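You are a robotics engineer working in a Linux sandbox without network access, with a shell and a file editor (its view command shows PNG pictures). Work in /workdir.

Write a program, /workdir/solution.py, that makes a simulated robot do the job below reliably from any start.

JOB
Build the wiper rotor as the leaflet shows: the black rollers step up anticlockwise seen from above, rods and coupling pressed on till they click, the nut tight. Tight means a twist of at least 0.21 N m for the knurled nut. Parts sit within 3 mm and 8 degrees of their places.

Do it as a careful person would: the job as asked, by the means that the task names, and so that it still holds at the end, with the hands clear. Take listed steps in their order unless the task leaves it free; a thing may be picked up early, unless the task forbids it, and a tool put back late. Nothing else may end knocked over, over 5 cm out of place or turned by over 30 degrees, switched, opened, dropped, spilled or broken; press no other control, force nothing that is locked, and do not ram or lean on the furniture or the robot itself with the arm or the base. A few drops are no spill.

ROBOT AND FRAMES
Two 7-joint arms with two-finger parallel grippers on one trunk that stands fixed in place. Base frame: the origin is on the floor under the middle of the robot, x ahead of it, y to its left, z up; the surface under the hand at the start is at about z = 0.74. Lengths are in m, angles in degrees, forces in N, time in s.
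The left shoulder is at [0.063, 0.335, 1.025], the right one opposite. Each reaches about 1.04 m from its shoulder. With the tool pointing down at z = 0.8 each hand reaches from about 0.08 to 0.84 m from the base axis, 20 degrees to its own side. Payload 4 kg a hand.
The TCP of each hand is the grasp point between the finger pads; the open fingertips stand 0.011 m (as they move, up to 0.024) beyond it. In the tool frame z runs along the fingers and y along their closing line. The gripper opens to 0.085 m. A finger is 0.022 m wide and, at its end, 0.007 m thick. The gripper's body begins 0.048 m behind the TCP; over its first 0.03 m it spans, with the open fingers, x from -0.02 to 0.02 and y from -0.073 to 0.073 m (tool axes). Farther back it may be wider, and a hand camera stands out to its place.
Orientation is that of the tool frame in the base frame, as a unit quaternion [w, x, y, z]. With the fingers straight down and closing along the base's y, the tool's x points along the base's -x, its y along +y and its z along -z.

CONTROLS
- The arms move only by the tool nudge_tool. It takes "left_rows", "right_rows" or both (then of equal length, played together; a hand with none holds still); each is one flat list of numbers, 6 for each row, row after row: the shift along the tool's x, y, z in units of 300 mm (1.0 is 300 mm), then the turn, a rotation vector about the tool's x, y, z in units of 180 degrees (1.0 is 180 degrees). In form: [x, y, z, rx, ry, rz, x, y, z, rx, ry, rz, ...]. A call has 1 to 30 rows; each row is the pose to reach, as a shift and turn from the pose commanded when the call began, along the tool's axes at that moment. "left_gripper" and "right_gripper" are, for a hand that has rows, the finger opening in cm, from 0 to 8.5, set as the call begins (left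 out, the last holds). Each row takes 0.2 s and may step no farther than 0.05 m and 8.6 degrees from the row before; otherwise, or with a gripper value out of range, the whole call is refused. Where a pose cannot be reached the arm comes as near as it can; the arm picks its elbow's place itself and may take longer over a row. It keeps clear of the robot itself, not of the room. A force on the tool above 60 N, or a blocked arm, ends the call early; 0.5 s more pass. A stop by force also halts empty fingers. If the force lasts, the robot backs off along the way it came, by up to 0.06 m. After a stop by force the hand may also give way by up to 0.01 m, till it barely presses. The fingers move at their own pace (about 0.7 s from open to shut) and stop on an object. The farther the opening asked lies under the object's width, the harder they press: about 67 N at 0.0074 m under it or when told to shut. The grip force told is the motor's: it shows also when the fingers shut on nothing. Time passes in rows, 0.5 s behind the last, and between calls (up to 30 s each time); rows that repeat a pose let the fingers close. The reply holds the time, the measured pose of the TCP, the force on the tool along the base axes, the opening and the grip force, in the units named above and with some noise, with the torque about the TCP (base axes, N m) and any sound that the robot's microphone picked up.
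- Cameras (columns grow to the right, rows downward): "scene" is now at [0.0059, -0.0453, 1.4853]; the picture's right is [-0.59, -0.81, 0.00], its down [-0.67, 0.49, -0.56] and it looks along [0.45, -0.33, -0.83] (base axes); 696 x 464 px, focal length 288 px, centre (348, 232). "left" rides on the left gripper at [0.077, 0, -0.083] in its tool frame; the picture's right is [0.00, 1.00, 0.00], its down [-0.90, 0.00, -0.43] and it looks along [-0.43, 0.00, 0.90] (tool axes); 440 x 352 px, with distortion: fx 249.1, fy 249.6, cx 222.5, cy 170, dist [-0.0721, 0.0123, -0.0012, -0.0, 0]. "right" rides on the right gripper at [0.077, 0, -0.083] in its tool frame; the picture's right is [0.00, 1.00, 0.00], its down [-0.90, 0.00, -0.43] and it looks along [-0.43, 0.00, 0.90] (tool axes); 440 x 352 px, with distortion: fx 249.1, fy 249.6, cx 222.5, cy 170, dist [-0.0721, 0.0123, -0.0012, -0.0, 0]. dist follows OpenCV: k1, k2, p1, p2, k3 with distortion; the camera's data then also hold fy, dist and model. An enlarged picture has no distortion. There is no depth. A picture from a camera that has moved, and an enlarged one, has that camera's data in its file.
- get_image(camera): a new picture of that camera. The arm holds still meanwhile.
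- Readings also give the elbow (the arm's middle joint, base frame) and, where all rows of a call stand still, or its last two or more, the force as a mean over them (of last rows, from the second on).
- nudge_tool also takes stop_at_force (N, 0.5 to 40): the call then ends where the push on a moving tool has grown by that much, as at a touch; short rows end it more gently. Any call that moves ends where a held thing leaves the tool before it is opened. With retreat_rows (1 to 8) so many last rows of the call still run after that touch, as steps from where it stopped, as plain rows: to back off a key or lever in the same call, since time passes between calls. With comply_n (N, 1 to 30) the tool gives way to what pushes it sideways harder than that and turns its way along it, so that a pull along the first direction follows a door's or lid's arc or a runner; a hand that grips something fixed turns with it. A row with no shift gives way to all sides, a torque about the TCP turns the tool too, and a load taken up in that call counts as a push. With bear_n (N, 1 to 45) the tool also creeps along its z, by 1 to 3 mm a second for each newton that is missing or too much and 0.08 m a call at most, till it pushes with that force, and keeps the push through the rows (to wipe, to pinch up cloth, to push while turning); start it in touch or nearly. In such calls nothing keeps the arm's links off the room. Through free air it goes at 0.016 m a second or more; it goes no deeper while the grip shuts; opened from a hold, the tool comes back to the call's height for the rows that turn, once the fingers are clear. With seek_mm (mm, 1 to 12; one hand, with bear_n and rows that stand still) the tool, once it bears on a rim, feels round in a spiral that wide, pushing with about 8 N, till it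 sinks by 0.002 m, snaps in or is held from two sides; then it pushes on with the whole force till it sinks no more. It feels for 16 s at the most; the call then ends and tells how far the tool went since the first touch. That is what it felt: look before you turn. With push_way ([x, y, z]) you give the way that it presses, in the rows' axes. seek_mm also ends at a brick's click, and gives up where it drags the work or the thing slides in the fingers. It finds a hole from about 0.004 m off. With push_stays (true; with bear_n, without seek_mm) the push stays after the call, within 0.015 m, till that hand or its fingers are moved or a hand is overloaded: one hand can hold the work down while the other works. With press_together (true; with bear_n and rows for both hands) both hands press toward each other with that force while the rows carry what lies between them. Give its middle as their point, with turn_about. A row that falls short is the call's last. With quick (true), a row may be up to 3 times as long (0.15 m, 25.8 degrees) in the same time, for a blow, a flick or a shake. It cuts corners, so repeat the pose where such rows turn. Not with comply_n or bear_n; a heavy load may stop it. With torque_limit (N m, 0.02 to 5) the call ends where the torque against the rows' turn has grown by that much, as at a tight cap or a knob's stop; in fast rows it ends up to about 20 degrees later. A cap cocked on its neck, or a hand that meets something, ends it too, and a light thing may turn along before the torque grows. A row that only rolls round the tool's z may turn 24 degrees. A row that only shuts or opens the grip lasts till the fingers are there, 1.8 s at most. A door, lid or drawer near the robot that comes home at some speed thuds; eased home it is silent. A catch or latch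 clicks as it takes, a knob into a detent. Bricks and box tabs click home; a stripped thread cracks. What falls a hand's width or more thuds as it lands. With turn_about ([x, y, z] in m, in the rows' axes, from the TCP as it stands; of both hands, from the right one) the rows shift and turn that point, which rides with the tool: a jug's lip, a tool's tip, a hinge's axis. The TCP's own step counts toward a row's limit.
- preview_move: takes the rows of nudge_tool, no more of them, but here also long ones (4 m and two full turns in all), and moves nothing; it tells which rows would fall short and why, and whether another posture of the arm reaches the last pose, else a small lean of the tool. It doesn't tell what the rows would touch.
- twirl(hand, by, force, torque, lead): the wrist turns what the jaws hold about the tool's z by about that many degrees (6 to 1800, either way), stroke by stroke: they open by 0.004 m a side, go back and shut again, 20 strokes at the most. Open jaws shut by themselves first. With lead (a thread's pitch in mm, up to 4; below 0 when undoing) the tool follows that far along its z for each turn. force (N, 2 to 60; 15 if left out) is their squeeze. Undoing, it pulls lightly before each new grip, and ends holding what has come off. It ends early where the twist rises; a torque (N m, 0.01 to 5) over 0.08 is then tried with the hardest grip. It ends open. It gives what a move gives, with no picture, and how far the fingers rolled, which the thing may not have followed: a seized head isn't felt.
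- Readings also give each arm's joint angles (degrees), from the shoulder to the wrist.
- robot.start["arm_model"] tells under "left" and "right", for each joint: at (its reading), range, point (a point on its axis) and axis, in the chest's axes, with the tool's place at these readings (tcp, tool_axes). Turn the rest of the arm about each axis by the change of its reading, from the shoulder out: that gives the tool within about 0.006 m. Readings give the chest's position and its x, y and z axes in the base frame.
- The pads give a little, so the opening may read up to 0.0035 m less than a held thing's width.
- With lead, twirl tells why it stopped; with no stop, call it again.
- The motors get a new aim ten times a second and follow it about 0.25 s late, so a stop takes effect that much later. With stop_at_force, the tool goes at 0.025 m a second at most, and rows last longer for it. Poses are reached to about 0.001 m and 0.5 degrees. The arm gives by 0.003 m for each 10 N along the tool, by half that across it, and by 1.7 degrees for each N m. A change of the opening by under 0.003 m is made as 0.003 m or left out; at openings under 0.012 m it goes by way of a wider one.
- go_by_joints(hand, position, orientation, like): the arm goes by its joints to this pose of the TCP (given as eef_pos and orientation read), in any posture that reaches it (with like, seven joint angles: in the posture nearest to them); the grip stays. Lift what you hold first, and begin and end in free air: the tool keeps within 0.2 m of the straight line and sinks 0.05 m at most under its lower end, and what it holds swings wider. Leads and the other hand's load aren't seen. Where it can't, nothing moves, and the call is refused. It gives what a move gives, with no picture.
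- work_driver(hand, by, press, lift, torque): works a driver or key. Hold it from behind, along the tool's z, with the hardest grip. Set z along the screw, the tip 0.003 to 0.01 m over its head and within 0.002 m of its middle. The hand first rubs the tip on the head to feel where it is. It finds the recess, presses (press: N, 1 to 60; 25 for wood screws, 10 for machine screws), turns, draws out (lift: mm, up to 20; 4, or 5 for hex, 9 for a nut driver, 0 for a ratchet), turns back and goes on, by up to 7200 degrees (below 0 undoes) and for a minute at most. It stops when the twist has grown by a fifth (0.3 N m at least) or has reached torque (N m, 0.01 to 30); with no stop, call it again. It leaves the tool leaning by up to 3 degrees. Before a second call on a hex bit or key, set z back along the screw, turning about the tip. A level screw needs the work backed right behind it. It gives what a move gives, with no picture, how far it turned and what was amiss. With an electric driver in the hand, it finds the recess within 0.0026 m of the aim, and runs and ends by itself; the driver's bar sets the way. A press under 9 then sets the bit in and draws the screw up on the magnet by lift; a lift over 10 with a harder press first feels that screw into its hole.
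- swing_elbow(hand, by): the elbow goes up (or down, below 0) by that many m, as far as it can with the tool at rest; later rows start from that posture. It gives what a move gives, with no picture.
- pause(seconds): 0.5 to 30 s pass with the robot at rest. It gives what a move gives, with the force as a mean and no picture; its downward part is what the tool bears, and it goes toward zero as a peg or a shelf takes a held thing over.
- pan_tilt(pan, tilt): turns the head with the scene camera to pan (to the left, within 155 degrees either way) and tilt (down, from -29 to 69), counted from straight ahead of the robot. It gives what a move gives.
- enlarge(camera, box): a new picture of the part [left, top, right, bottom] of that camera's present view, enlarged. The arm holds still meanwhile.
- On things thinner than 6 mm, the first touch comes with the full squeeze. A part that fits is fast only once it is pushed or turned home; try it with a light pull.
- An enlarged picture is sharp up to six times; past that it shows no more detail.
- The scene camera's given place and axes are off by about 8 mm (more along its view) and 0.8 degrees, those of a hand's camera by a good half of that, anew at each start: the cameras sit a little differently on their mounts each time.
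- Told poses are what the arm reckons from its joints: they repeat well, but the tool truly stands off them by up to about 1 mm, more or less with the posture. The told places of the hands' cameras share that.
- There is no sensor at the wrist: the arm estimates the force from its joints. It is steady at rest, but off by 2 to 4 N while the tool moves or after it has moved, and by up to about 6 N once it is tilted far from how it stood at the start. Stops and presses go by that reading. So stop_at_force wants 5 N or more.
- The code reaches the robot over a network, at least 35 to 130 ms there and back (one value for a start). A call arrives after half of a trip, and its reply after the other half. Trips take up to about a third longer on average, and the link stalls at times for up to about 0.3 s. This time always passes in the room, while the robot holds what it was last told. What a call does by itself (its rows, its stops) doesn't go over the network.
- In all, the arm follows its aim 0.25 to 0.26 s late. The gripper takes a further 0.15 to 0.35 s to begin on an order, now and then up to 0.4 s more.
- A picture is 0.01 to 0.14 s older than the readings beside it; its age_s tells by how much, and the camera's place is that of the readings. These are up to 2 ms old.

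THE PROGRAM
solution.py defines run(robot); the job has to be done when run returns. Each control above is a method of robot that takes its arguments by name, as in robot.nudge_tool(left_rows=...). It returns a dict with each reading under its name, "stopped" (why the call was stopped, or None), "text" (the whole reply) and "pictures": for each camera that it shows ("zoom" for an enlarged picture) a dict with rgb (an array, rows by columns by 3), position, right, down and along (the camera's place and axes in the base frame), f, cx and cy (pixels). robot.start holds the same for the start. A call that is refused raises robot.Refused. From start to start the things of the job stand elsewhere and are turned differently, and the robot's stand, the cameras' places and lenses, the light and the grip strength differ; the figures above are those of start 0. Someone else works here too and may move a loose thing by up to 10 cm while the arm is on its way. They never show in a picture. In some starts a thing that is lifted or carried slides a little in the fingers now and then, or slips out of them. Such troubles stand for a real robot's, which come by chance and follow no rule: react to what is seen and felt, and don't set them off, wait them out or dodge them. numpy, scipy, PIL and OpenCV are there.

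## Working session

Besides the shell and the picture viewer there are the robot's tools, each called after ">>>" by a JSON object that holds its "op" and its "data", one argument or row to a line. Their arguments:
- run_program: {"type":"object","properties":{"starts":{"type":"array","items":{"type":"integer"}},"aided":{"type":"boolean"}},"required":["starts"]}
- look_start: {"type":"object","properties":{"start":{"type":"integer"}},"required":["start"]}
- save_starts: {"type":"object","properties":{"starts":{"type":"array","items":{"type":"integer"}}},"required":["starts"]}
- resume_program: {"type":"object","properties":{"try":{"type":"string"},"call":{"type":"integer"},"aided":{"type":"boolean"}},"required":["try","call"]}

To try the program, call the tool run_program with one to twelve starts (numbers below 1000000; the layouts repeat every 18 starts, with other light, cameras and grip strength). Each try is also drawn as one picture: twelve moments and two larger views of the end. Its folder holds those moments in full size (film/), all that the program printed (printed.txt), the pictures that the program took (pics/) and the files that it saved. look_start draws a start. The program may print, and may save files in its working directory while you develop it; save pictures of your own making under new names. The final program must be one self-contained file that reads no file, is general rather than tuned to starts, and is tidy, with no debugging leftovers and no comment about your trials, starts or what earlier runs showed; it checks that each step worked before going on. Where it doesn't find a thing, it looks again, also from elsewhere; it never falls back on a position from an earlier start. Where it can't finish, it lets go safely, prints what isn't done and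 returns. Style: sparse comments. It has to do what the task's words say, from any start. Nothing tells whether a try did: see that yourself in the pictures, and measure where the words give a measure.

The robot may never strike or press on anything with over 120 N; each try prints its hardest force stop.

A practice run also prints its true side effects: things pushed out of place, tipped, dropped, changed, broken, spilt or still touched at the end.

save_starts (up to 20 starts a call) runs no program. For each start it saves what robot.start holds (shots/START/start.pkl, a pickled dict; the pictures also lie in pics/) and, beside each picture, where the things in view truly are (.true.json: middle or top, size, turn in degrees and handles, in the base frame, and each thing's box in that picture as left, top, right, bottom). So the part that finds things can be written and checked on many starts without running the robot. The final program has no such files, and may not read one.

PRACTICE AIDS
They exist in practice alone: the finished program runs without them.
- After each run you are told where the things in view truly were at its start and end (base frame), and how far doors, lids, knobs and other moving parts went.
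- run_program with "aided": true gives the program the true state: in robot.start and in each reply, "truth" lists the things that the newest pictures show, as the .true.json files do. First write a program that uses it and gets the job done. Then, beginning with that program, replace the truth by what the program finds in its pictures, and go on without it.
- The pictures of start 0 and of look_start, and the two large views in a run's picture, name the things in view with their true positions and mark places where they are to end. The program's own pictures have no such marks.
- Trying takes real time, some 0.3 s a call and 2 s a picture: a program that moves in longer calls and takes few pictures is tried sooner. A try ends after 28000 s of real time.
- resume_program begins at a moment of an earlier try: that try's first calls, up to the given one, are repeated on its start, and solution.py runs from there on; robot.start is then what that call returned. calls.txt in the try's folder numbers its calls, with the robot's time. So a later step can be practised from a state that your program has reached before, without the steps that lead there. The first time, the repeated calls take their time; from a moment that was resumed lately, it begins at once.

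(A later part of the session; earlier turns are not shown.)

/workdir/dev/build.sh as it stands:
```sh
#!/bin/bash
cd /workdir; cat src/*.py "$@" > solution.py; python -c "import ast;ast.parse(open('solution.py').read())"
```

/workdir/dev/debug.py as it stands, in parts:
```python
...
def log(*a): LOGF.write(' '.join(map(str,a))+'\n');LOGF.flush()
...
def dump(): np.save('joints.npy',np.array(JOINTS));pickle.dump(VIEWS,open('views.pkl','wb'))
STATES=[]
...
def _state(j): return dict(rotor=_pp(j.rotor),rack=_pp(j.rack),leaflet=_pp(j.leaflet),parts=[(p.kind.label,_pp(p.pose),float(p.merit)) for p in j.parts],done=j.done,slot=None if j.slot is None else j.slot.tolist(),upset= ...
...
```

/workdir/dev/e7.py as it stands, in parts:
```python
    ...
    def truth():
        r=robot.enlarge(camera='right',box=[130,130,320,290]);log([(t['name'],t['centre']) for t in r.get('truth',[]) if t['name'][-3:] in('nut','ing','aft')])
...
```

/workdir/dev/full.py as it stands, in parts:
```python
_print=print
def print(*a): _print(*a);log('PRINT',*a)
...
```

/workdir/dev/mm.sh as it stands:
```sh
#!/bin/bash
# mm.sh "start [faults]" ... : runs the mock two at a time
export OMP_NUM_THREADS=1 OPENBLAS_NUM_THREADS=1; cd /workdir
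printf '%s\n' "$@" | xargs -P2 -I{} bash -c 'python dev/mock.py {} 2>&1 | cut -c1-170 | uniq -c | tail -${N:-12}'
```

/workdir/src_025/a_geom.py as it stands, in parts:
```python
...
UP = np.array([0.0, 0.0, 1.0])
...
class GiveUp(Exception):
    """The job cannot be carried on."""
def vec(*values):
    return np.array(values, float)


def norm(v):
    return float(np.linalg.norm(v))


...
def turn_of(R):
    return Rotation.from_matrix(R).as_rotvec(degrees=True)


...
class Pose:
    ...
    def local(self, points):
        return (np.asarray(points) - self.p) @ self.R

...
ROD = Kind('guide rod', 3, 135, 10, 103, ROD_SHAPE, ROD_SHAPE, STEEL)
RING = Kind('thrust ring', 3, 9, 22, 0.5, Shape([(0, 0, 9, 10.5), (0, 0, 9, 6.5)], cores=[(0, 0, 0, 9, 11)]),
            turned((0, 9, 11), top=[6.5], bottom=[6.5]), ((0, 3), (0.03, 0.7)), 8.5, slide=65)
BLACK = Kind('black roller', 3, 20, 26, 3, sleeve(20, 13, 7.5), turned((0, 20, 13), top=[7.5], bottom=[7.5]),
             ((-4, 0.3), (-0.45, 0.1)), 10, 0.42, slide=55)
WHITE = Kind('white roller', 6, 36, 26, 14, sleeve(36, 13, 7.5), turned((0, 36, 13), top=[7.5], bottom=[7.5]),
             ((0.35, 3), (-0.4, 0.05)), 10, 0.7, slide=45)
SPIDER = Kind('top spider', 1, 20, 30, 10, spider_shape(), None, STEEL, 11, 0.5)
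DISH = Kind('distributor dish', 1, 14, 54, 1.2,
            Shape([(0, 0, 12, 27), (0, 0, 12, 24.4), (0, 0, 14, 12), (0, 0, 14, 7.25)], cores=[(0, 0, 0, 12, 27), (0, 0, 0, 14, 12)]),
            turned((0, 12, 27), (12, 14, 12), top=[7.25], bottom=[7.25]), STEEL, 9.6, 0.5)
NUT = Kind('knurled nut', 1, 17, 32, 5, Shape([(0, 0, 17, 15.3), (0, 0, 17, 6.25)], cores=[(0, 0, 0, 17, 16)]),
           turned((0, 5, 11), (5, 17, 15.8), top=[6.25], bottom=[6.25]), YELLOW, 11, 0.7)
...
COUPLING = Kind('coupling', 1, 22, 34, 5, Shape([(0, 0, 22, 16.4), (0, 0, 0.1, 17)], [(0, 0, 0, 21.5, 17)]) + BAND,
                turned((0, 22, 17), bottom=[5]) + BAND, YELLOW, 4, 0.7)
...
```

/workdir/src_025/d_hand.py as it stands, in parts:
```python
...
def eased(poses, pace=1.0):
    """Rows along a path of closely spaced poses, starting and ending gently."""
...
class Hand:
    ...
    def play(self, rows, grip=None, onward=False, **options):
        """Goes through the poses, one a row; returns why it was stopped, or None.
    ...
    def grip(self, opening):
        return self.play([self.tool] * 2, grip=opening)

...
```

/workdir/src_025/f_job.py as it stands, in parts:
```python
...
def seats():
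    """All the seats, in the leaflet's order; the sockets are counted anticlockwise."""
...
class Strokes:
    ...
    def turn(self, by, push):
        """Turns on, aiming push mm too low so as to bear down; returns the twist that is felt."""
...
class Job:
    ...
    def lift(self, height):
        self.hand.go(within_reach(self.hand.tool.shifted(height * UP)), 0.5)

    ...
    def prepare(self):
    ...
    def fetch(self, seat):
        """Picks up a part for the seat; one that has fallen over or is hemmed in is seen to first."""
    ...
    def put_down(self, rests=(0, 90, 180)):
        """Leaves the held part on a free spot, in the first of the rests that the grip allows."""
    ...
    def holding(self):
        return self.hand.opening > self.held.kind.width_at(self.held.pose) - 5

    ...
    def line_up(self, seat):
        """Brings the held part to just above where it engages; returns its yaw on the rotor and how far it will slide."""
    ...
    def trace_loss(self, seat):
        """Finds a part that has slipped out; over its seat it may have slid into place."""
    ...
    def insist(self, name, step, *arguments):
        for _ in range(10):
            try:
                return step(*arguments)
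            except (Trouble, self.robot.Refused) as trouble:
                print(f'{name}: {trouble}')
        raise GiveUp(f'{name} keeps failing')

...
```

```bash
cd /workdir && grep -n -A400 "^== knurled" runs/025_start20/log.txt | grep -v "play<follow\|play<grip" | cut -c1-190 | grep -v "fit measure_rotor\|fit settle" | head -120
```

```text
642:== knurled nut cpu 139
643-  grasp [ 506.6 -320.3  740. ] [np.float64(0.1009740655145871) <<run_path>.Pose object at 0x7fdecc4a5e50>]
644-play<go<travel t=716.9 [568.3 -94.8 952.6] F [1.2 0.  0.5] w 46.0 g 0 
645-jump<travel<pick t=718.5 [ 539.  -202.   906.7] F [2.  0.  0.3] w 46.0 g 0  [15 32  0 89  0 59 12]
646-jump<travel<pick t=720.5 [ 505.7 -320.8  807.8] F [ 1.3 -2.4 -0.4] w 46.0 g 0  [  1  36   0 105  -1  38   0]
647-  [185] fit pinpoint [ 506.4 -319.6  740. ] y 0.0 d [-0.1 -0.  -0. ] [ 0. -0.  0.] sup 1.00
648-play<go<pick t=721.8 [ 506.6 -319.   783.9] F [ 0.6 -1.7  0.1] w 46.0 g 0 
649-play<go<pick t=723.0 [ 506.9 -319.6  768. ] F [-1.3 -0.6  0.4] w 46.0 g 0 
651-play<go<lift t=725.9 [ 506.5 -319.4  793. ] F [ 0.4  0.2 -1.4] w 0.0 g 33 3 (right hand): the held thing left the tool; the commanded 
652-PRINT knurled nut: the knurled nut has left the fingers
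654-play<go<travel t=729.1 [ 506.3 -319.6  801.3] F [ 1.1  1.7 -2.5] w 85.1 g 0 
655-jump<travel<survey t=732.0 [ 319.9 -169.6 1119.9] F [ 2.1 -0.3  0.7] w 85.1 g 0  [ 34  -6  -2  99   4  80 -36]
656-jump<travel<survey t=734.0 [ 470.1 -170.  1120.3] F [ 1.4 -1.3  0.3] w 85.1 g 0  [ 23  12   0  80   3  81 -24]
657-jump<travel<survey t=736.5 [ 620.5 -170.3 1120.1] F [ 2.  -1.   1.4] w 85.1 g 0  [ 18  33   1  48   1  92 -16]
658-  stock True trim [ 2.1 -2.  -2.7  0.  -0.1 -0. ] knurl(507,-323,1.0) coupl(473,-391,1.0)
659-jump<travel<survey t=755.1 [ 600.2   30.2 1120. ] F [ 2.1  1.6 -1.9] w 85.1 g 0  [ 36  48   2  20   3 104 -34]
660-jump<travel<survey t=757.8 [ 449.9   30.1 1120.6] F [ 0.7 -1.   0.4] w 85.1 g 0  [ 47  26   1  59   5  89 -45]
661-jump<travel<survey t=759.5 [ 299.9   29.9 1120.3] F [0.9 0.4 0.8] w 85.1 g 0  [ 59  13  -2  78   8  85 -62]
662-jump<travel<survey t=763.6 [ 300.1 -330.1 1120.2] F [ 2.3 -0.1 -0.3] w 85.1 g 0  [  0 -16   0 107   0  82   0]
663-jump<travel<survey t=765.6 [ 449.9 -329.5 1119.9] F [0.3 0.4 1.6] w 85.1 g 0  [ 0  4  0 89  0 79  0]
664-jump<travel<survey t=767.8 [ 600.2 -329.7 1120.1] F [ 2.3 -2.3  1. ] w 85.1 g 0  [ 1 26  1 60  0 86  0]
665-  stock True trim [ 2.1 -2.  -2.7  0.  -0.1 -0. ] knurl(507,-323,1.0) coupl(474,-392,1.0)
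728-jump<travel<examine t=799.2 [ 561.  -328.5  958.6] F [-0.4 -1.3  1.1] w 85.1 g 0  [ 0 37  1 71  0 82  0]
729-jump<travel<examine t=803.8 [ 512.7 -345.9  957.6] F [ 0.6 -0.9  0.7] w 85.1 g 0  [  3  23   2  95   4  61 -73]
730-jump<travel<examine t=811.1 [ 525.  -276.8  958.2] F [ 2.5 -1.   1.5] w 85.1 g 0  [11 29 -2 85 10 72 54]
761-  examine knurled nut 180 [ 506.4 -328.6  748.8] 1.00 views 140 143 -> (0, array([ 507.4, -323.8,  748. ]), -140, 0)
762-  round coupl0(474,-392,1.0) knurl0(507,-323,1.0)
763-  grasp [ 507.4 -323.8  739.5] [np.float64(0.10101423588963178) <<run_path>.Pose object at 0x7fdecc4ea090>]
764-play<go<travel t=820.1 [ 524.7 -276.4  957.8] F [ 2.4 -1.   1.4] w 46.0 g 0 
765-jump<travel<pick t=823.6 [ 507.  -324.1  803.6] F [ 1.4 -0.3  1.9] w 46.0 g 0  [  1  37   1 105  -1  38   0]
766-  [278] fit pinpoint [ 507.2 -323.9  739.8] y -0.0 d [ 0.5 -0.1  0.3] [-0.  0. -0.] sup 1.00
767-play<go<pick t=824.9 [ 507.8 -324.1  784.6] F [-0.4  0.   1.7] w 46.0 g 0 
768-play<go<pick t=826.2 [ 507.2 -323.7  767.5] F [ 0.3 -0.3  0.8] w 46.0 g 0 
770-play<go<lift t=829.5 [ 506.7 -323.9  792.6] F [ 0.7  0.2 -2.8] w 31.2 g 55 
771-play<go<travel t=830.9 [ 507.4 -323.4  818.3] F [ 2.5 -1.4 -1. ] w 31.2 g 55 
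772-jump<travel<carry t=832.1 [ 512.6 -302.7  818.6] F [ 0.  -0.6 -1.4] w 31.2 g 55  [  4  36   0 104   0  40  -6]
773-play<go<travel t=834.2 [ 511.6 -303.4  982. ] F [ 2.3  0.  -0.9] w 31.2 g 54 
774-jump<travel<carry t=836.1 [567.8 -94.8 981.5] F [0.7 0.1 0.6] w 31.2 g 55  [ 24  37  -1  66   1  77 -28]
776-  [280] fit see_held [567.5 -94.  954. ] y 177.2 d [ 0.1 -0.5  0. ] [ 0.1  0.1 -0. ] sup 0.96 0.95 1.00
777-play<line_up<_l t=837.7 [567.1 -95.9 964.7] F [ 1.6 -1.5 -0.1] w 31.2 g 55 
778-  lined [135.   0.] foot [-0.7  0.2 39.7] grip [-0.3 -0.5 27.9]
779-  gap 39.7
780-play<go<insert t=839.9 [566.9 -95.7 935.6] F [ 2.  -0.9  0.7] w 31.2 g 55 3 (right hand): the force on the tool changed by as much as 
781-  gap 10.6
782-  gap 10.6
783-  gap 10.6
785-play<go<lift t=842.4 [568.  -96.3 961.8] F [ 0.8 -1.2 -1.6] w 42.5 g 0 
786-  stroke (0, np.float64(264.8330405155857), 120)
787-play<go<travel t=844.5 [567.4 -96.5 972.1] F [ 1.9  0.2 -1. ] w 42.0 g 0 
788-jump<travel<tighten t=849.7 [567.6 -95.1 972. ] F [ 0.3  0.  -0.3] w 42.0 g 0  [24 37 -2 68  2 75 59]
794-  spin -0.1 wound 120 tq -0.02 F [ 1.9 -0.6  0.8] rotor [567.9 -95.3 740.3] yaw 42.5 z 933.9
800-  spin 0.0 wound 240 tq 0.01 F [-2.4 -2.4  3.4] rotor [568.  -95.2 740.4] yaw 42.5 z 934.3
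806-  spin 0.0 wound 360 tq -0.09 F [-4.6 -4.2  3.4] rotor [567.9 -95.2 740.3] yaw 42.5 z 934.3
812-  spin 0.0 wound 480 tq -0.08 F [0.1 0.3 3.5] rotor [568.3 -95.  740.3] yaw 42.5 z 932.9
818-  spin -0.0 wound 600 tq -0.02 F [-1.1 -1.4  2.9] rotor [568.1 -95.2 740.2] yaw 42.5 z 931.9
824-  spin 0.0 wound 720 tq -0.21 F [-1.3 -4.6  3.2] rotor [568.1 -95.1 740.3] yaw 42.4 z 931.7
830-  spin -0.0 wound 840 tq -0.14 F [-1.1 -0.7  2.8] rotor [568.2 -95.  740.3] yaw 42.5 z 931.7
836-  spin 0.3 wound 960 tq -0.22 F [-2.4 -1.9  3.5] rotor [568.1 -95.  740.1] yaw 42.2 z 931.0
842-  spin -0.2 wound 1080 tq 0.02 F [ 3.  -3.1  2.5] rotor [568.2 -94.9 740.3] yaw 42.4 z 930.0
848-  spin -0.0 wound 1200 tq 0.01 F [-3.2 -2.7  5.5] rotor [568.3 -95.2 740.3] yaw 42.4 z 930.6
854-  spin 0.0 wound 1320 tq -0.01 F [-1.  -1.1  2.5] rotor [568.5 -95.1 740.2] yaw 42.4 z 929.3
860-  spin 0.0 wound 1440 tq -0.03 F [-1.1 -2.9  3.5] rotor [568.3 -94.9 740.2] yaw 42.4 z 928.7
866-  spin 0.0 wound 1560 tq 0.10 F [ 0.2 -0.3  4.3] rotor [568.4 -95.2 740.2] yaw 42.4 z 927.7
872-  spin 0.0 wound 1680 tq -0.04 F [-1.4 -1.1  5.5] rotor [568.4 -95.  740.2] yaw 42.4 z 927.2
878-  spin 0.0 wound 1800 tq 0.01 F [-1.7 -1.9  2.8] rotor [568.5 -94.9 740.1] yaw 42.4 z 926.0
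884-  spin -0.1 wound 1810 tq -0.09 F [-0.6 -1.8  9. ] rotor [567.7 -95.2 740.1] yaw 42.4 z 926.3
887-  spin 0.1 wound 1820 tq -0.03 F [-2.6 -4.1  9.7] rotor [567.6 -95.  740. ] yaw 42.3 z 926.3
890-  spin 0.0 wound 1830 tq -0.10 F [-0.8 -3.5  9. ] rotor [567.6 -94.8 740.5] yaw 42.3 z 926.1
893-  spin -0.1 wound 1840 tq -0.07 F [-1.2 -2.3  7.1] rotor [567.7 -95.1 740.4] yaw 42.4 z 925.9
896-  spin -0.0 wound 1850 tq -0.02 F [-2.1 -1.6  8.2] rotor [567.8 -94.8 740.4] yaw 42.4 z 925.9
899-  spin -0.0 wound 1860 tq 0.04 F [-0.9 -0.8  7.5] rotor [568.  -94.8 740.2] yaw 42.4 z 925.8
902-  spin -0.1 wound 1870 tq 0.02 F [-2.2 -2.3  7.4] rotor [568.  -94.9 740.4] yaw 42.5 z 926.0
905-  spin 0.1 wound 1880 tq -0.08 F [-1.9 -1.1  7.1] rotor [568.3 -94.9 740.2] yaw 42.4 z 925.9
908-  spin 0.2 wound 1890 tq -0.07 F [-2.8 -2.2  9. ] rotor [568.4 -94.8 740.2] yaw 42.2 z 925.7
911-  spin -0.1 wound 1900 tq -0.07 F [-3.4 -1.6  7.2] rotor [568.6 -94.9 740.3] yaw 42.4 z 925.8
914-  spin 0.1 wound 1910 tq -0.07 F [-4.4 -1.7  8.9] rotor [568.6 -95.  740.1] yaw 42.3 z 925.6
917-  spin -0.0 wound 1920 tq -0.17 F [-4.4 -3.2  9.4] rotor [568.9 -94.7 740.1] yaw 42.3 z 925.6
923-  spin 0.0 wound 1930 tq -0.10 F [-3.8 -1.7  8.8] rotor [567.8 -95.  740. ] yaw 42.3 z 926.4
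926-  spin 0.1 wound 1940 tq -0.02 F [-4.8 -3.6 10.4] rotor [567.7 -95.2 739.9] yaw 42.2 z 926.3
929-  spin -0.1 wound 1950 tq -0.08 F [-2.4 -0.1  9.1] rotor [567.8 -95.  740.1] yaw 42.3 z 926.2
932-  spin 0.2 wound 1960 tq -0.08 F [-2.6 -0.4  8.8] rotor [568.  -95.  739.8] yaw 42.2 z 926.1
935-  spin -0.1 wound 1970 tq -0.13 F [-2.6  0.5 10.4] rotor [567.9 -94.6 740.4] yaw 42.3 z 926.2
938-  spin -0.1 wound 1980 tq -0.11 F [-2.6 -3.4  9.4] rotor [568.2 -94.4 740.2] yaw 42.3 z 926.3
941-  spin -0.1 wound 1990 tq -0.07 F [-2.1 -0.8  8.7] rotor [568.3 -94.6 740.1] yaw 42.4 z 925.9
944-  spin 0.1 wound 2000 tq -0.02 F [-3.2  0.1  9. ] rotor [568.3 -94.6 740. ] yaw 42.4 z 926.0
947-  spin 0.0 wound 2010 tq -0.08 F [-2.1 -2.9  7.8] rotor [568.6 -94.7 740.2] yaw 42.4 z 926.0
950-  spin 0.0 wound 2020 tq -0.05 F [-2.8 -3.1  8.7] rotor [568.6 -94.6 740.2] yaw 42.4 z 925.9
953-  spin 0.0 wound 2030 tq -0.08 F [-4.5 -3.4  8.7] rotor [568.6 -94.7 740.3] yaw 42.3 z 926.1
956-  spin 0.0 wound 2040 tq -0.11 F [-2.9 -3.3  9.7] rotor [568.8 -94.7 740.1] yaw 42.3 z 925.9
962-  spin -0.1 wound 2050 tq 0.05 F [-3.8 -3.5 11.6] rotor [568.2 -95.2 740. ] yaw 42.4 z 926.2
965-  spin 0.2 wound 2060 tq 0.06 F [-3.  -4.   9.9] rotor [567.8 -95.1 739.9] yaw 42.2 z 926.1
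968-  spin -0.1 wound 2070 tq -0.03 F [-2.9 -1.9 11.9] rotor [568.  -94.8 740.3] yaw 42.3 z 926.0
971-  spin -0.0 wound 2080 tq -0.05 F [-3.7 -4.8 10.6] rotor [568.2 -94.7 740.3] yaw 42.3 z 926.0
974-  spin -0.0 wound 2090 tq 0.02 F [-5.1 -2.  11.6] rotor [568.4 -94.6 740.6] yaw 42.3 z 926.0
977-  spin -0.0 wound 2100 tq 0.07 F [-3.6 -1.4 12.1] rotor [568.5 -94.4 740.2] yaw 42.3 z 925.9
980-  spin -0.1 wound 2110 tq -0.04 F [-2.1 -3.2 11.9] rotor [568.7 -94.5 740.2] yaw 42.4 z 925.9
983-  spin 0.1 wound 2120 tq -0.09 F [-5.  -3.6 11. ] rotor [568.7 -94.4 740.1] yaw 42.4 z 925.9
986-  spin -0.0 wound 2130 tq -0.02 F [-3.6 -3.4  9.7] rotor [569.1 -94.4 740.2] yaw 42.4 z 925.8
989-  spin 0.0 wound 2140 tq 0.02 F [-5.9 -3.8 10.3] rotor [569.  -94.3 740.5] yaw 42.4 z 926.0
992-  spin 0.0 wound 2150 tq -0.04 F [-2.8 -2.1  7.6] rotor [568.9 -94.4 740.3] yaw 42.3 z 925.7
995-  spin 0.1 wound 2160 tq 0.05 F [-2.8 -2.4 10.8] rotor [569.1 -94.6 740.1] yaw 42.3 z 925.6
1001-  spin -0.0 wound 2170 tq 0.19 F [-4.3 -3.3 11.5] rotor [568.2 -94.8 740.1] yaw 42.3 z 925.7
1004-  spin 2.3 wound 2180 tq 0.48 F [-1.5 -2.9 12.1] rotor [569.5 -93.5 739.9] yaw 40.0 z 925.5
1007-  spin 6.7 wound 2190 tq 0.63 F [-1.1 -2.7  9.6] rotor [569.5 -92.9 739.9] yaw 33.4 z 925.2
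1010-  spin 8.2 wound 2200 tq 0.55 F [-1.2  1.4 10.6] rotor [570.4 -92.4 739.9] yaw 25.2 z 924.8
1013-PRINT The nut took a twist of about 0.61 N m.
1014-play<go<lift t=1135.8 [568.4 -94.4 961.1] F [ 2.6 -1.3  0.2] w 42.5 g 0 
1015-  [337] fit sighted [569.8 -92.  896.5] y 25.2 d [-0.4  0.6 -0.4] [-0. -0.  0.] sup 0.95
1016-== coupling cpu 280
1017-  grasp [ 474.3 -392.2  740. ] [np.float64(1.7452640928659205e-08) <<run_path>.Pose object at 0x7fdecd151eb0>]
1018-play<go<travel t=1137.3 [568.6 -94.  961.4] F [ 2.6 -1.2  0.2] w 48.4 g 0 
1019-jump<travel<pick t=1138.7 [ 548.8 -155.9  949. ] F [-0.2 -1.5 -0.9] w 48.4 g 0  [20 33  0 80  0 68 16]
1020-jump<travel<pick t=1141.1 [ 474.  -391.9  810.9] F [ 1.  -0.9  0.4] w 48.4 g 0  [ -9  34   0 110   0  36  -1]
1021-  [338] fit pinpoint [ 473.3 -391.7  740. ] y 0.0 d [-0.3 -0.2  0. ] [-0. -0.  0.] sup 0.99
1022-play<go<pick t=1142.4 [ 473.5 -392.   788.4] F [ 2.  -0.1 -0.6] w 48.4 g 0 
1023-play<go<pick t=1143.8 [ 473.9 -391.9  767.4] F [ 0.  -1.2  1.1] w 48.4 g 0 
1025-play<go<lift t=1146.5 [ 473.3 -391.7  792.8] F [ 1.7  0.2 -1.3] w 33.7 g 23 
1026-play<go<travel t=1147.9 [ 473.8 -391.9  818.3] F [ 0.3 -0.2 -1.1] w 33.7 g 57 
1027-jump<travel<carry t=1149.8 [ 504.2 -296.5  817.8] F [ 0.9 -1.7 -1. ] w 33.2 g 56  [  4  35  -1 105   0  40  21]
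1028-play<go<travel t=1151.7 [ 503.3 -297.2  982. ] F [ 1.1 -1.2 -0.2] w 33.2 g 57 
```

```bash
cd /workdir && grep -n -A14 "^== black roller in layer 1" runs/025_start28/log.txt | cut -c1-200; grep -n "stock" runs/025_start28/log.txt | cut -c1-520 | head -3
```

```text
186:== black roller in layer 1 of rod A cpu 19
187-  grasp [497.5  41.8 740. ] [np.float64(2.631394115319816) <<run_path>.Pose object at 0x7f5548ef02f0>]
188-play<go<travel t=247.1 [ 600.9 -131.9  949.6] F [ 0.3 -0.4  1.9] w 39.6 g 0 
189-jump<travel<pick t=248.8 [ 589.1 -111.1  970.9] F [ 0.2 -0.8 -0.8] w 39.6 g 0  [22 38  1 66 -4 75 73]
190-jump<travel<pick t=253.5 [533.1  -6.7 899.9] F [ 0.5  1.7 -0.3] w 39.6 g 0  [34 56  0 45 -2 95 -4]
191-jump<travel<pick t=255.7 [507.5  41.9 814. ] F [0.  1.6 0.3] w 39.6 g 0  [ 33  67   1  41 -14  94 -31]
192-play<go<travel t=256.7 [507.4  42.1 806.6] F [-0.2  1.9  0.1] w 39.6 g 0 
193-  [29] fit pinpoint [496.2  42.5 739.5] y 0.0 d [-0.6 -0.  -0.5] [-0.  0.  0.] sup 0.98
194-play<go<pick t=258.1 [505.9  42.4 784.8] F [1.5 1.3 0. ] w 39.6 g 0 
195-play<go<pick t=259.3 [505.9  42.4 768.7] F [0.7 2.  0.3] w 39.6 g 0 
196-play<grip<pick t=260.9 [506.1  42.5 768.6] F [ 0.6  1.5 -0.2] w 0.0 g 26 
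197-play<grip<pick t=262.5 [506.1  42.5 768.5] F [ 0.6  1.5 -0.2] w 40.0 g 0 
198-play<go<lift t=263.9 [505.9  42.5 819.3] F [ 0.9  1.  -0.7] w 40.0 g 0 
199-play<go<travel t=265.6 [505.8  42.5 818.9] F [ 0.9  1.1 -0.8] w 85.2 g 0 
200-jump<travel<survey t=269.6 [ 319.9 -169.8 1119.8] F [-0.4 -1.   0.2] w 85.2 g 0  [ 34  -6  -2  99   4  80 -36]
21:  stock True trim [-0.1  0.9  0.1  0.   0.2 -0.1] guide(726,-186,1.0) guide(725,-246,1.0) guide(725,-306,1.0) top s(507,-310,1.0) thrus(522,110,1.0) knurl(376,-298,1.0) thrus(613,117,1.0) white(365,-176,1.0) white(550,63,1.0) coupl(623,-220,1.0) white(388,-56,1.0) white(487,-204,1.0) white(598,173,1.0) white(358,-227,1.0) distr(655,-321,1.0) black(497,41,1.0) thrus(726,-54,1.0) black(338,43,0.9) black(319,126,0.8)
203:  stock True trim [-0.1  0.9  0.1  0.   0.2 -0.1] top s(507,-310,1.0) distr(656,-321,1.0) knurl(376,-298,1.0) white(364,-176,1.0) white(387,-56,1.0) white(550,63,1.0) coupl(622,-221,1.0) white(597,173,1.0) white(488,-204,1.0) white(358,-227,1.0) black(409,50,0.9) black(339,43,0.9) black(319,126,0.8)
210:  stock True trim [-0.1  0.9  0.1  0.   0.2 -0.1] top s(507,-310,1.0) distr(656,-321,1.0) knurl(376,-298,1.0) white(358,-228,1.0) white(364,-176,1.0) coupl(623,-220,1.0) white(387,-54,1.0) white(550,63,1.0) white(488,-204,1.0) white(597,173,1.0) black(411,50,1.0) black(319,126,1.0) black(337,43,1.0)
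```

```bash
cd /workdir && cat dev/resume.py; python - <<'E'
import json
print(json.load(open('shots/0/pics/000_scene.true.json'))['things'][:3])
E
cat > dev/stress.py <<'E'

# dev only: opens the fingers on purpose during some carries; the nut and coupling are only picked and put back
class Stress: left=None; job=None; rng=None; want=None; truth={}
def _drop(hand,goal):
    job=Stress.job
    if Stress.left is None or not job.held or sys._getframe(2).f_code.co_name!='travel': return None
    d=norm(goal.p-hand.tool.p)
    if d<Stress.left:
        Stress.left-=d;return None
    t=Stress.left/d;Stress.left=None;a=hand.tool;v=turn_of(a.R.T@goal.R)*min(1,40/max(1,norm(turn_of(a.R.T@goal.R))))
    at=lambda s:Pose(a.p+min(s,1)*(goal.p-a.p),a.R@turn(min(s,1)*v))
    t0=max(0,t-30/d)
    if t0*d>3: hand.play(eased([a,at(t0)],.8))
    step=min(20/d,6/max(1,norm(v)))
    hand.play([at(t0+k*step) for k in(1,2,3)],grip=hand.opening+12);hand.grip(0)
    log('DROP',job.held.kind.label,hand.tool.p,'rel rotor',job.rotor.local(hand.tool.p));_print('DROP',job.held.kind.label,job.rotor.local(hand.tool.p).round())
    return 'the held thing left the tool'
_jump,_go=Hand.jump,Hand.go
def _j(self,goal): return _drop(self,goal) or _jump(self,goal)
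def _go2(self,goal,*a,**k): return _drop(self,goal) or _go(self,goal,*a,**k)
Hand.jump,Hand.go=_j,_go2
_carry=Job.carry
def _ca(self,goal):
    if Stress.want:
        Stress.want=False;total=norm((goal.p-self.hand.tool.p)[:2])+abs(goal.p[2]-self.hand.tool.p[2])
        Stress.left=Stress.rng.uniform(max(20,total-260),total-5) if Stress.rng.random()<.8 else Stress.rng.uniform(5,80)
    try: return _carry(self,goal)
    finally: Stress.left=None
Job.carry=_ca
class Spy:
    def __init__(s,r): s.r=r
    def __getattr__(s,n): return getattr(s.r,n)
    def enlarge(s,**k):
        r=s.r.enlarge(**k);t=r.get('truth') or []
        for x in (t.get('things',[]) if isinstance(t,dict) else t):
            key=(x['name'],*np.round(1000*vec(*x.get('centre',x.get('top',(0,0,0))))).astype(int).tolist())
            if key[3]<790 and not any(o[0]==key[0] and norm(vec(*o[1:])-key[1:])<2.5 for o in Stress.truth) and not Stress.job.held:
                Stress.truth[key]=1;log('TRUTH',key,{a:b for a,b in x.items() if a not in('name','centre','box')})
        return r
def _ins3(self,name,step,*a):
    log('==',name,'cpu %.0f'%time.process_time());STATES.append((name,_state(self)));pickle.dump(STATES,open('states.pkl','wb'));bad=0
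    for _ in range(8):
        try: return step(*a)
        except (Trouble,self.robot.Refused) as t:
            log('PRINT',name,t);bad+='to be had' in str(t)
            if 'cut short' not in str(t): _print(name,t)
            if bad>1: break
    raise GiveUp(name)
Job.insist=_ins3
def _build(self):
    Stress.job=self;self.hand.robot=Spy(self.robot);Stress.rng=np.random.default_rng(int(abs(self.hand.joints).sum()*1000+self.robot.start['pictures']['scene']['rgb'].sum()));self.prepare()
    todo=seats()
    while todo:
        seat=todo.pop(0);Stress.want=Stress.rng.random()<{ROD:.25,RING:.5,BLACK:.5,WHITE:.35,SPIDER:.3,DISH:.5}.get(seat.kind,.7)
        try:
            if seat.kind in(NUT,COUPLING):
                def trial():
                    if self.held and not self.holding(): self.trace_loss(seat)
                    if not self.held: self.fetch(seat)
                    self.line_up(seat);self.lift(30);self.put_down()
                self.insist(seat.name,trial)
            else: self.insist(seat.name,self.fit_part,seat)
        except GiveUp as e:
            print('LOST',e);dump();self.held=None;seat.kind.count-=1;self.parts=[p for p in self.parts if p.standing]
            if seat.kind is ROD: break
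            for s in todo:
                if norm((s.foot-seat.foot)[:2])<1 and s.kind is not COUPLING: s.foot=s.foot-seat.kind.height*UP;s.rise=s.entry-s.foot[2]
        self.done+=1
Job.build=_build
E
dev/build.sh dev/debug.py dev/full.py dev/stress.py && N=30 dev/mm.sh 3 5
```

```text
"""resume.py run_dir 'step name' [hooks...]: builds solution.py to carry on from that step; prints the call number."""
import sys,os,re,pickle,subprocess
rd,step=sys.argv[1:3];hooks=sys.argv[3:]
if os.path.exists(rd+'/states.pkl'):
    st=[s for n,s in pickle.load(open(rd+'/states.pkl','rb')) if n==step][0]
else:
    sys.argv=sys.argv[:1];src=open('/workdir/dev/t11.py').read().split("if __name__")[0];exec(src)
    j=mkjob(int(rd.split('start')[-1]));L=open(rd+'/log.txt').read().split('\n');k=[i for i,l in enumerate(L) if l.startswith('== '+step)][0]
    m=[re.search(r'measure_rotor \[(.*?)\] y (\S+)',l) for l in L[:k]];m=[x for x in m if x][-1]
    pp=lambda p:(p.p.tolist(),p.R.tolist())
    S=seats();done=[s.name for s in S].index(step);parts=list(j.parts)
    for l in L[:k]:
        g=re.search(r'fit pick \[(.*?)\]',l)
        if g:
            p=vec(*g.group(1).split());q=min(parts,key=lambda q:norm(q.pose.p-p))
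            if norm(q.pose.p-p)<10: parts.remove(q)
    left={s.kind for s in S[done:]};parts=[p for p in parts if p.kind in left]
    stock=[l for l in L[:k] if l.startswith('  stock') or l.startswith('  round')][-1];K={q.label[:5]:q for q in LOOSE+[ROD]}
    picks=[vec(*g.group(1).split()) for g in (re.search(r'fit pick \[(.*?)\]',l) for l in L[L.index(stock):k]) if g]
    parts=[Part(K[a],upright((float(x),float(y),BENCH))) for a,x,y in re.findall(r'([a-z][a-z ]{4})\d*\((-?\d+),(-?\d+),',stock)]
    parts=[p for p in parts if p.kind in left and all(norm(p.pose.p-q)>10 for q in picks)]
    clock=float([re.search(r't=(\S+)',l).group(1) for l in L[:k] if ' t=' in l][-1])
    st=dict(rotor=pp(upright(vec(*m.group(1).split()),float(m.group(2)))),rack=pp(j.rack),leaflet=pp(j.leaflet),parts=[(p.kind.label,pp(p.pose),1.0) for p in parts],
        done=done,slot=j.rack(RACK_SLOTS[0]).tolist(),upset=False,wound=0.0,trim=pickle.load(open(rd+'/views.pkl','rb'))[-1][2].tolist(),bias=[0,0,0],clock=clock)
call=[int(l.split()[0]) for l in open(rd+'/calls.txt') if 'enlarge' not in l and float(l.split()[1])<=st['clock']+0.06][-1]
s0=pickle.load(open('/workdir/shots/0/start.pkl','rb'));MODEL={k:s0[k] for k in ('arm_model','chest position')}
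open('/tmp/state.py','w').write(f'''
_ci=Chain.__init__
Chain.__init__=lambda self,start,side:_ci(self,{MODEL!r},side)
STATE={st!r}
def _prep(self):
    s=STATE;P=lambda v:Pose(v[0],np.array(v[1]));K={{k.label:k for k in LOOSE+[ROD]}}
    self.rotor,self.rack,self.leaflet=P(s['rotor']),P(s['rack']),P(s['leaflet'])
    self.parts=[Part(K[l],P(p),m) for l,p,m in s['parts']];self.slot=vec(*s['slot']);self.upset=s['upset'];self.wound=s['wound']
    self.hand.trim=vec(*s['trim']);self.hand.bias=vec(*s['bias']);self.hand.read(self.robot.start);self.done=s['done'];self.fitted=seats()[:self.done]
def _build(self):
    _prep(self)
    for seat in seats()[self.done:globals().get('UNTIL',99)]:
        self.insist(seat.name,self.fit_part,seat);self.done+=1
Job.build=_build
''')
subprocess.run(['/workdir/dev/build.sh','dev/debug.py','dev/full.py','/tmp/state.py',*hooks])
print('call',call,'clock',st['clock'],[(p[0],[round(v) for v in p[1][0]]) for p in st['parts']])
[{'name': 'rotor shaft', 'centre': [0.406, -0.404, 0.836], 'size': [0.12, 0.12, 0.192], 'yaw': -105.0, 'tilt': 0, 'foot_top_z': [0.74, 0.932], 'box': [346, 177, 384, 236]}, {'name': 'thrust ring', 'centre': [0.559, -0.084, 0.744], 'size': [0.022, 0.022, 0.009], 'yaw': -110.0, 'tilt': 0, 'foot_top_z': [0.74, 0.749], 'box': [247, 234, 255, 241]}, {'name': 'short roller', 'centre': [0.312, -0.084, 0.75], 'size': [0.026, 0.026, 0.02], 'yaw': -69.0, 'tilt': 0, 'foot_top_z': [0.74, 0.76], 'box': [286, 294, 297, 306]}]
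      1 MOCK drop guide rod 103.13802218890748
      1 DROP guide rod [-22. -38. 230.]
      2 guide rod C no guide rod is to be had
      1 LOST guide rod C
      1 The rotor is built.
      1 MOCK end 5 on 2 / 19 t 355 jumps 80 calls 124 pics 110 real 126
      1 MOCK drop thrust ring 143.24662327865644
      1 DROP thrust ring [154.  14. 229.]
      1 MOCK drop thrust ring 205.1879780463612
      1 DROP thrust ring [ 39.  -8. 230.]
      1 MOCK drop white roller 192.01314887014473
      1 DROP white roller [100. -14. 237.]
      1 MOCK drop white roller 194.571335897621
      1 DROP white roller [129.   4. 239.]
      1 MOCK drop black roller 25.0
      1 DROP black roller [ 219. -150.   76.]
      1 MOCK drop white roller 191.99989372916014
      1 DROP white roller [112. -37. 229.]
      1 MOCK drop black roller 203.1853601737406
      1 DROP black roller [ 73.  23. 229.]
      1 MOCK drop distributor dish 214.04619253923659
      1 DROP distributor dish [ 60.  57. 235.]
      1 MOCK drop knurled nut 32.105010207522014
      1 DROP knurled nut [-103.   86.  122.]
      1 MOCK drop coupling 213.0236898170258
      1 DROP coupling [  1.   4. 242.]
      1 The rotor is built.
      1 MOCK end 3 on 17 / 19 t 1184 jumps 231 calls 591 pics 311 real 345
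```

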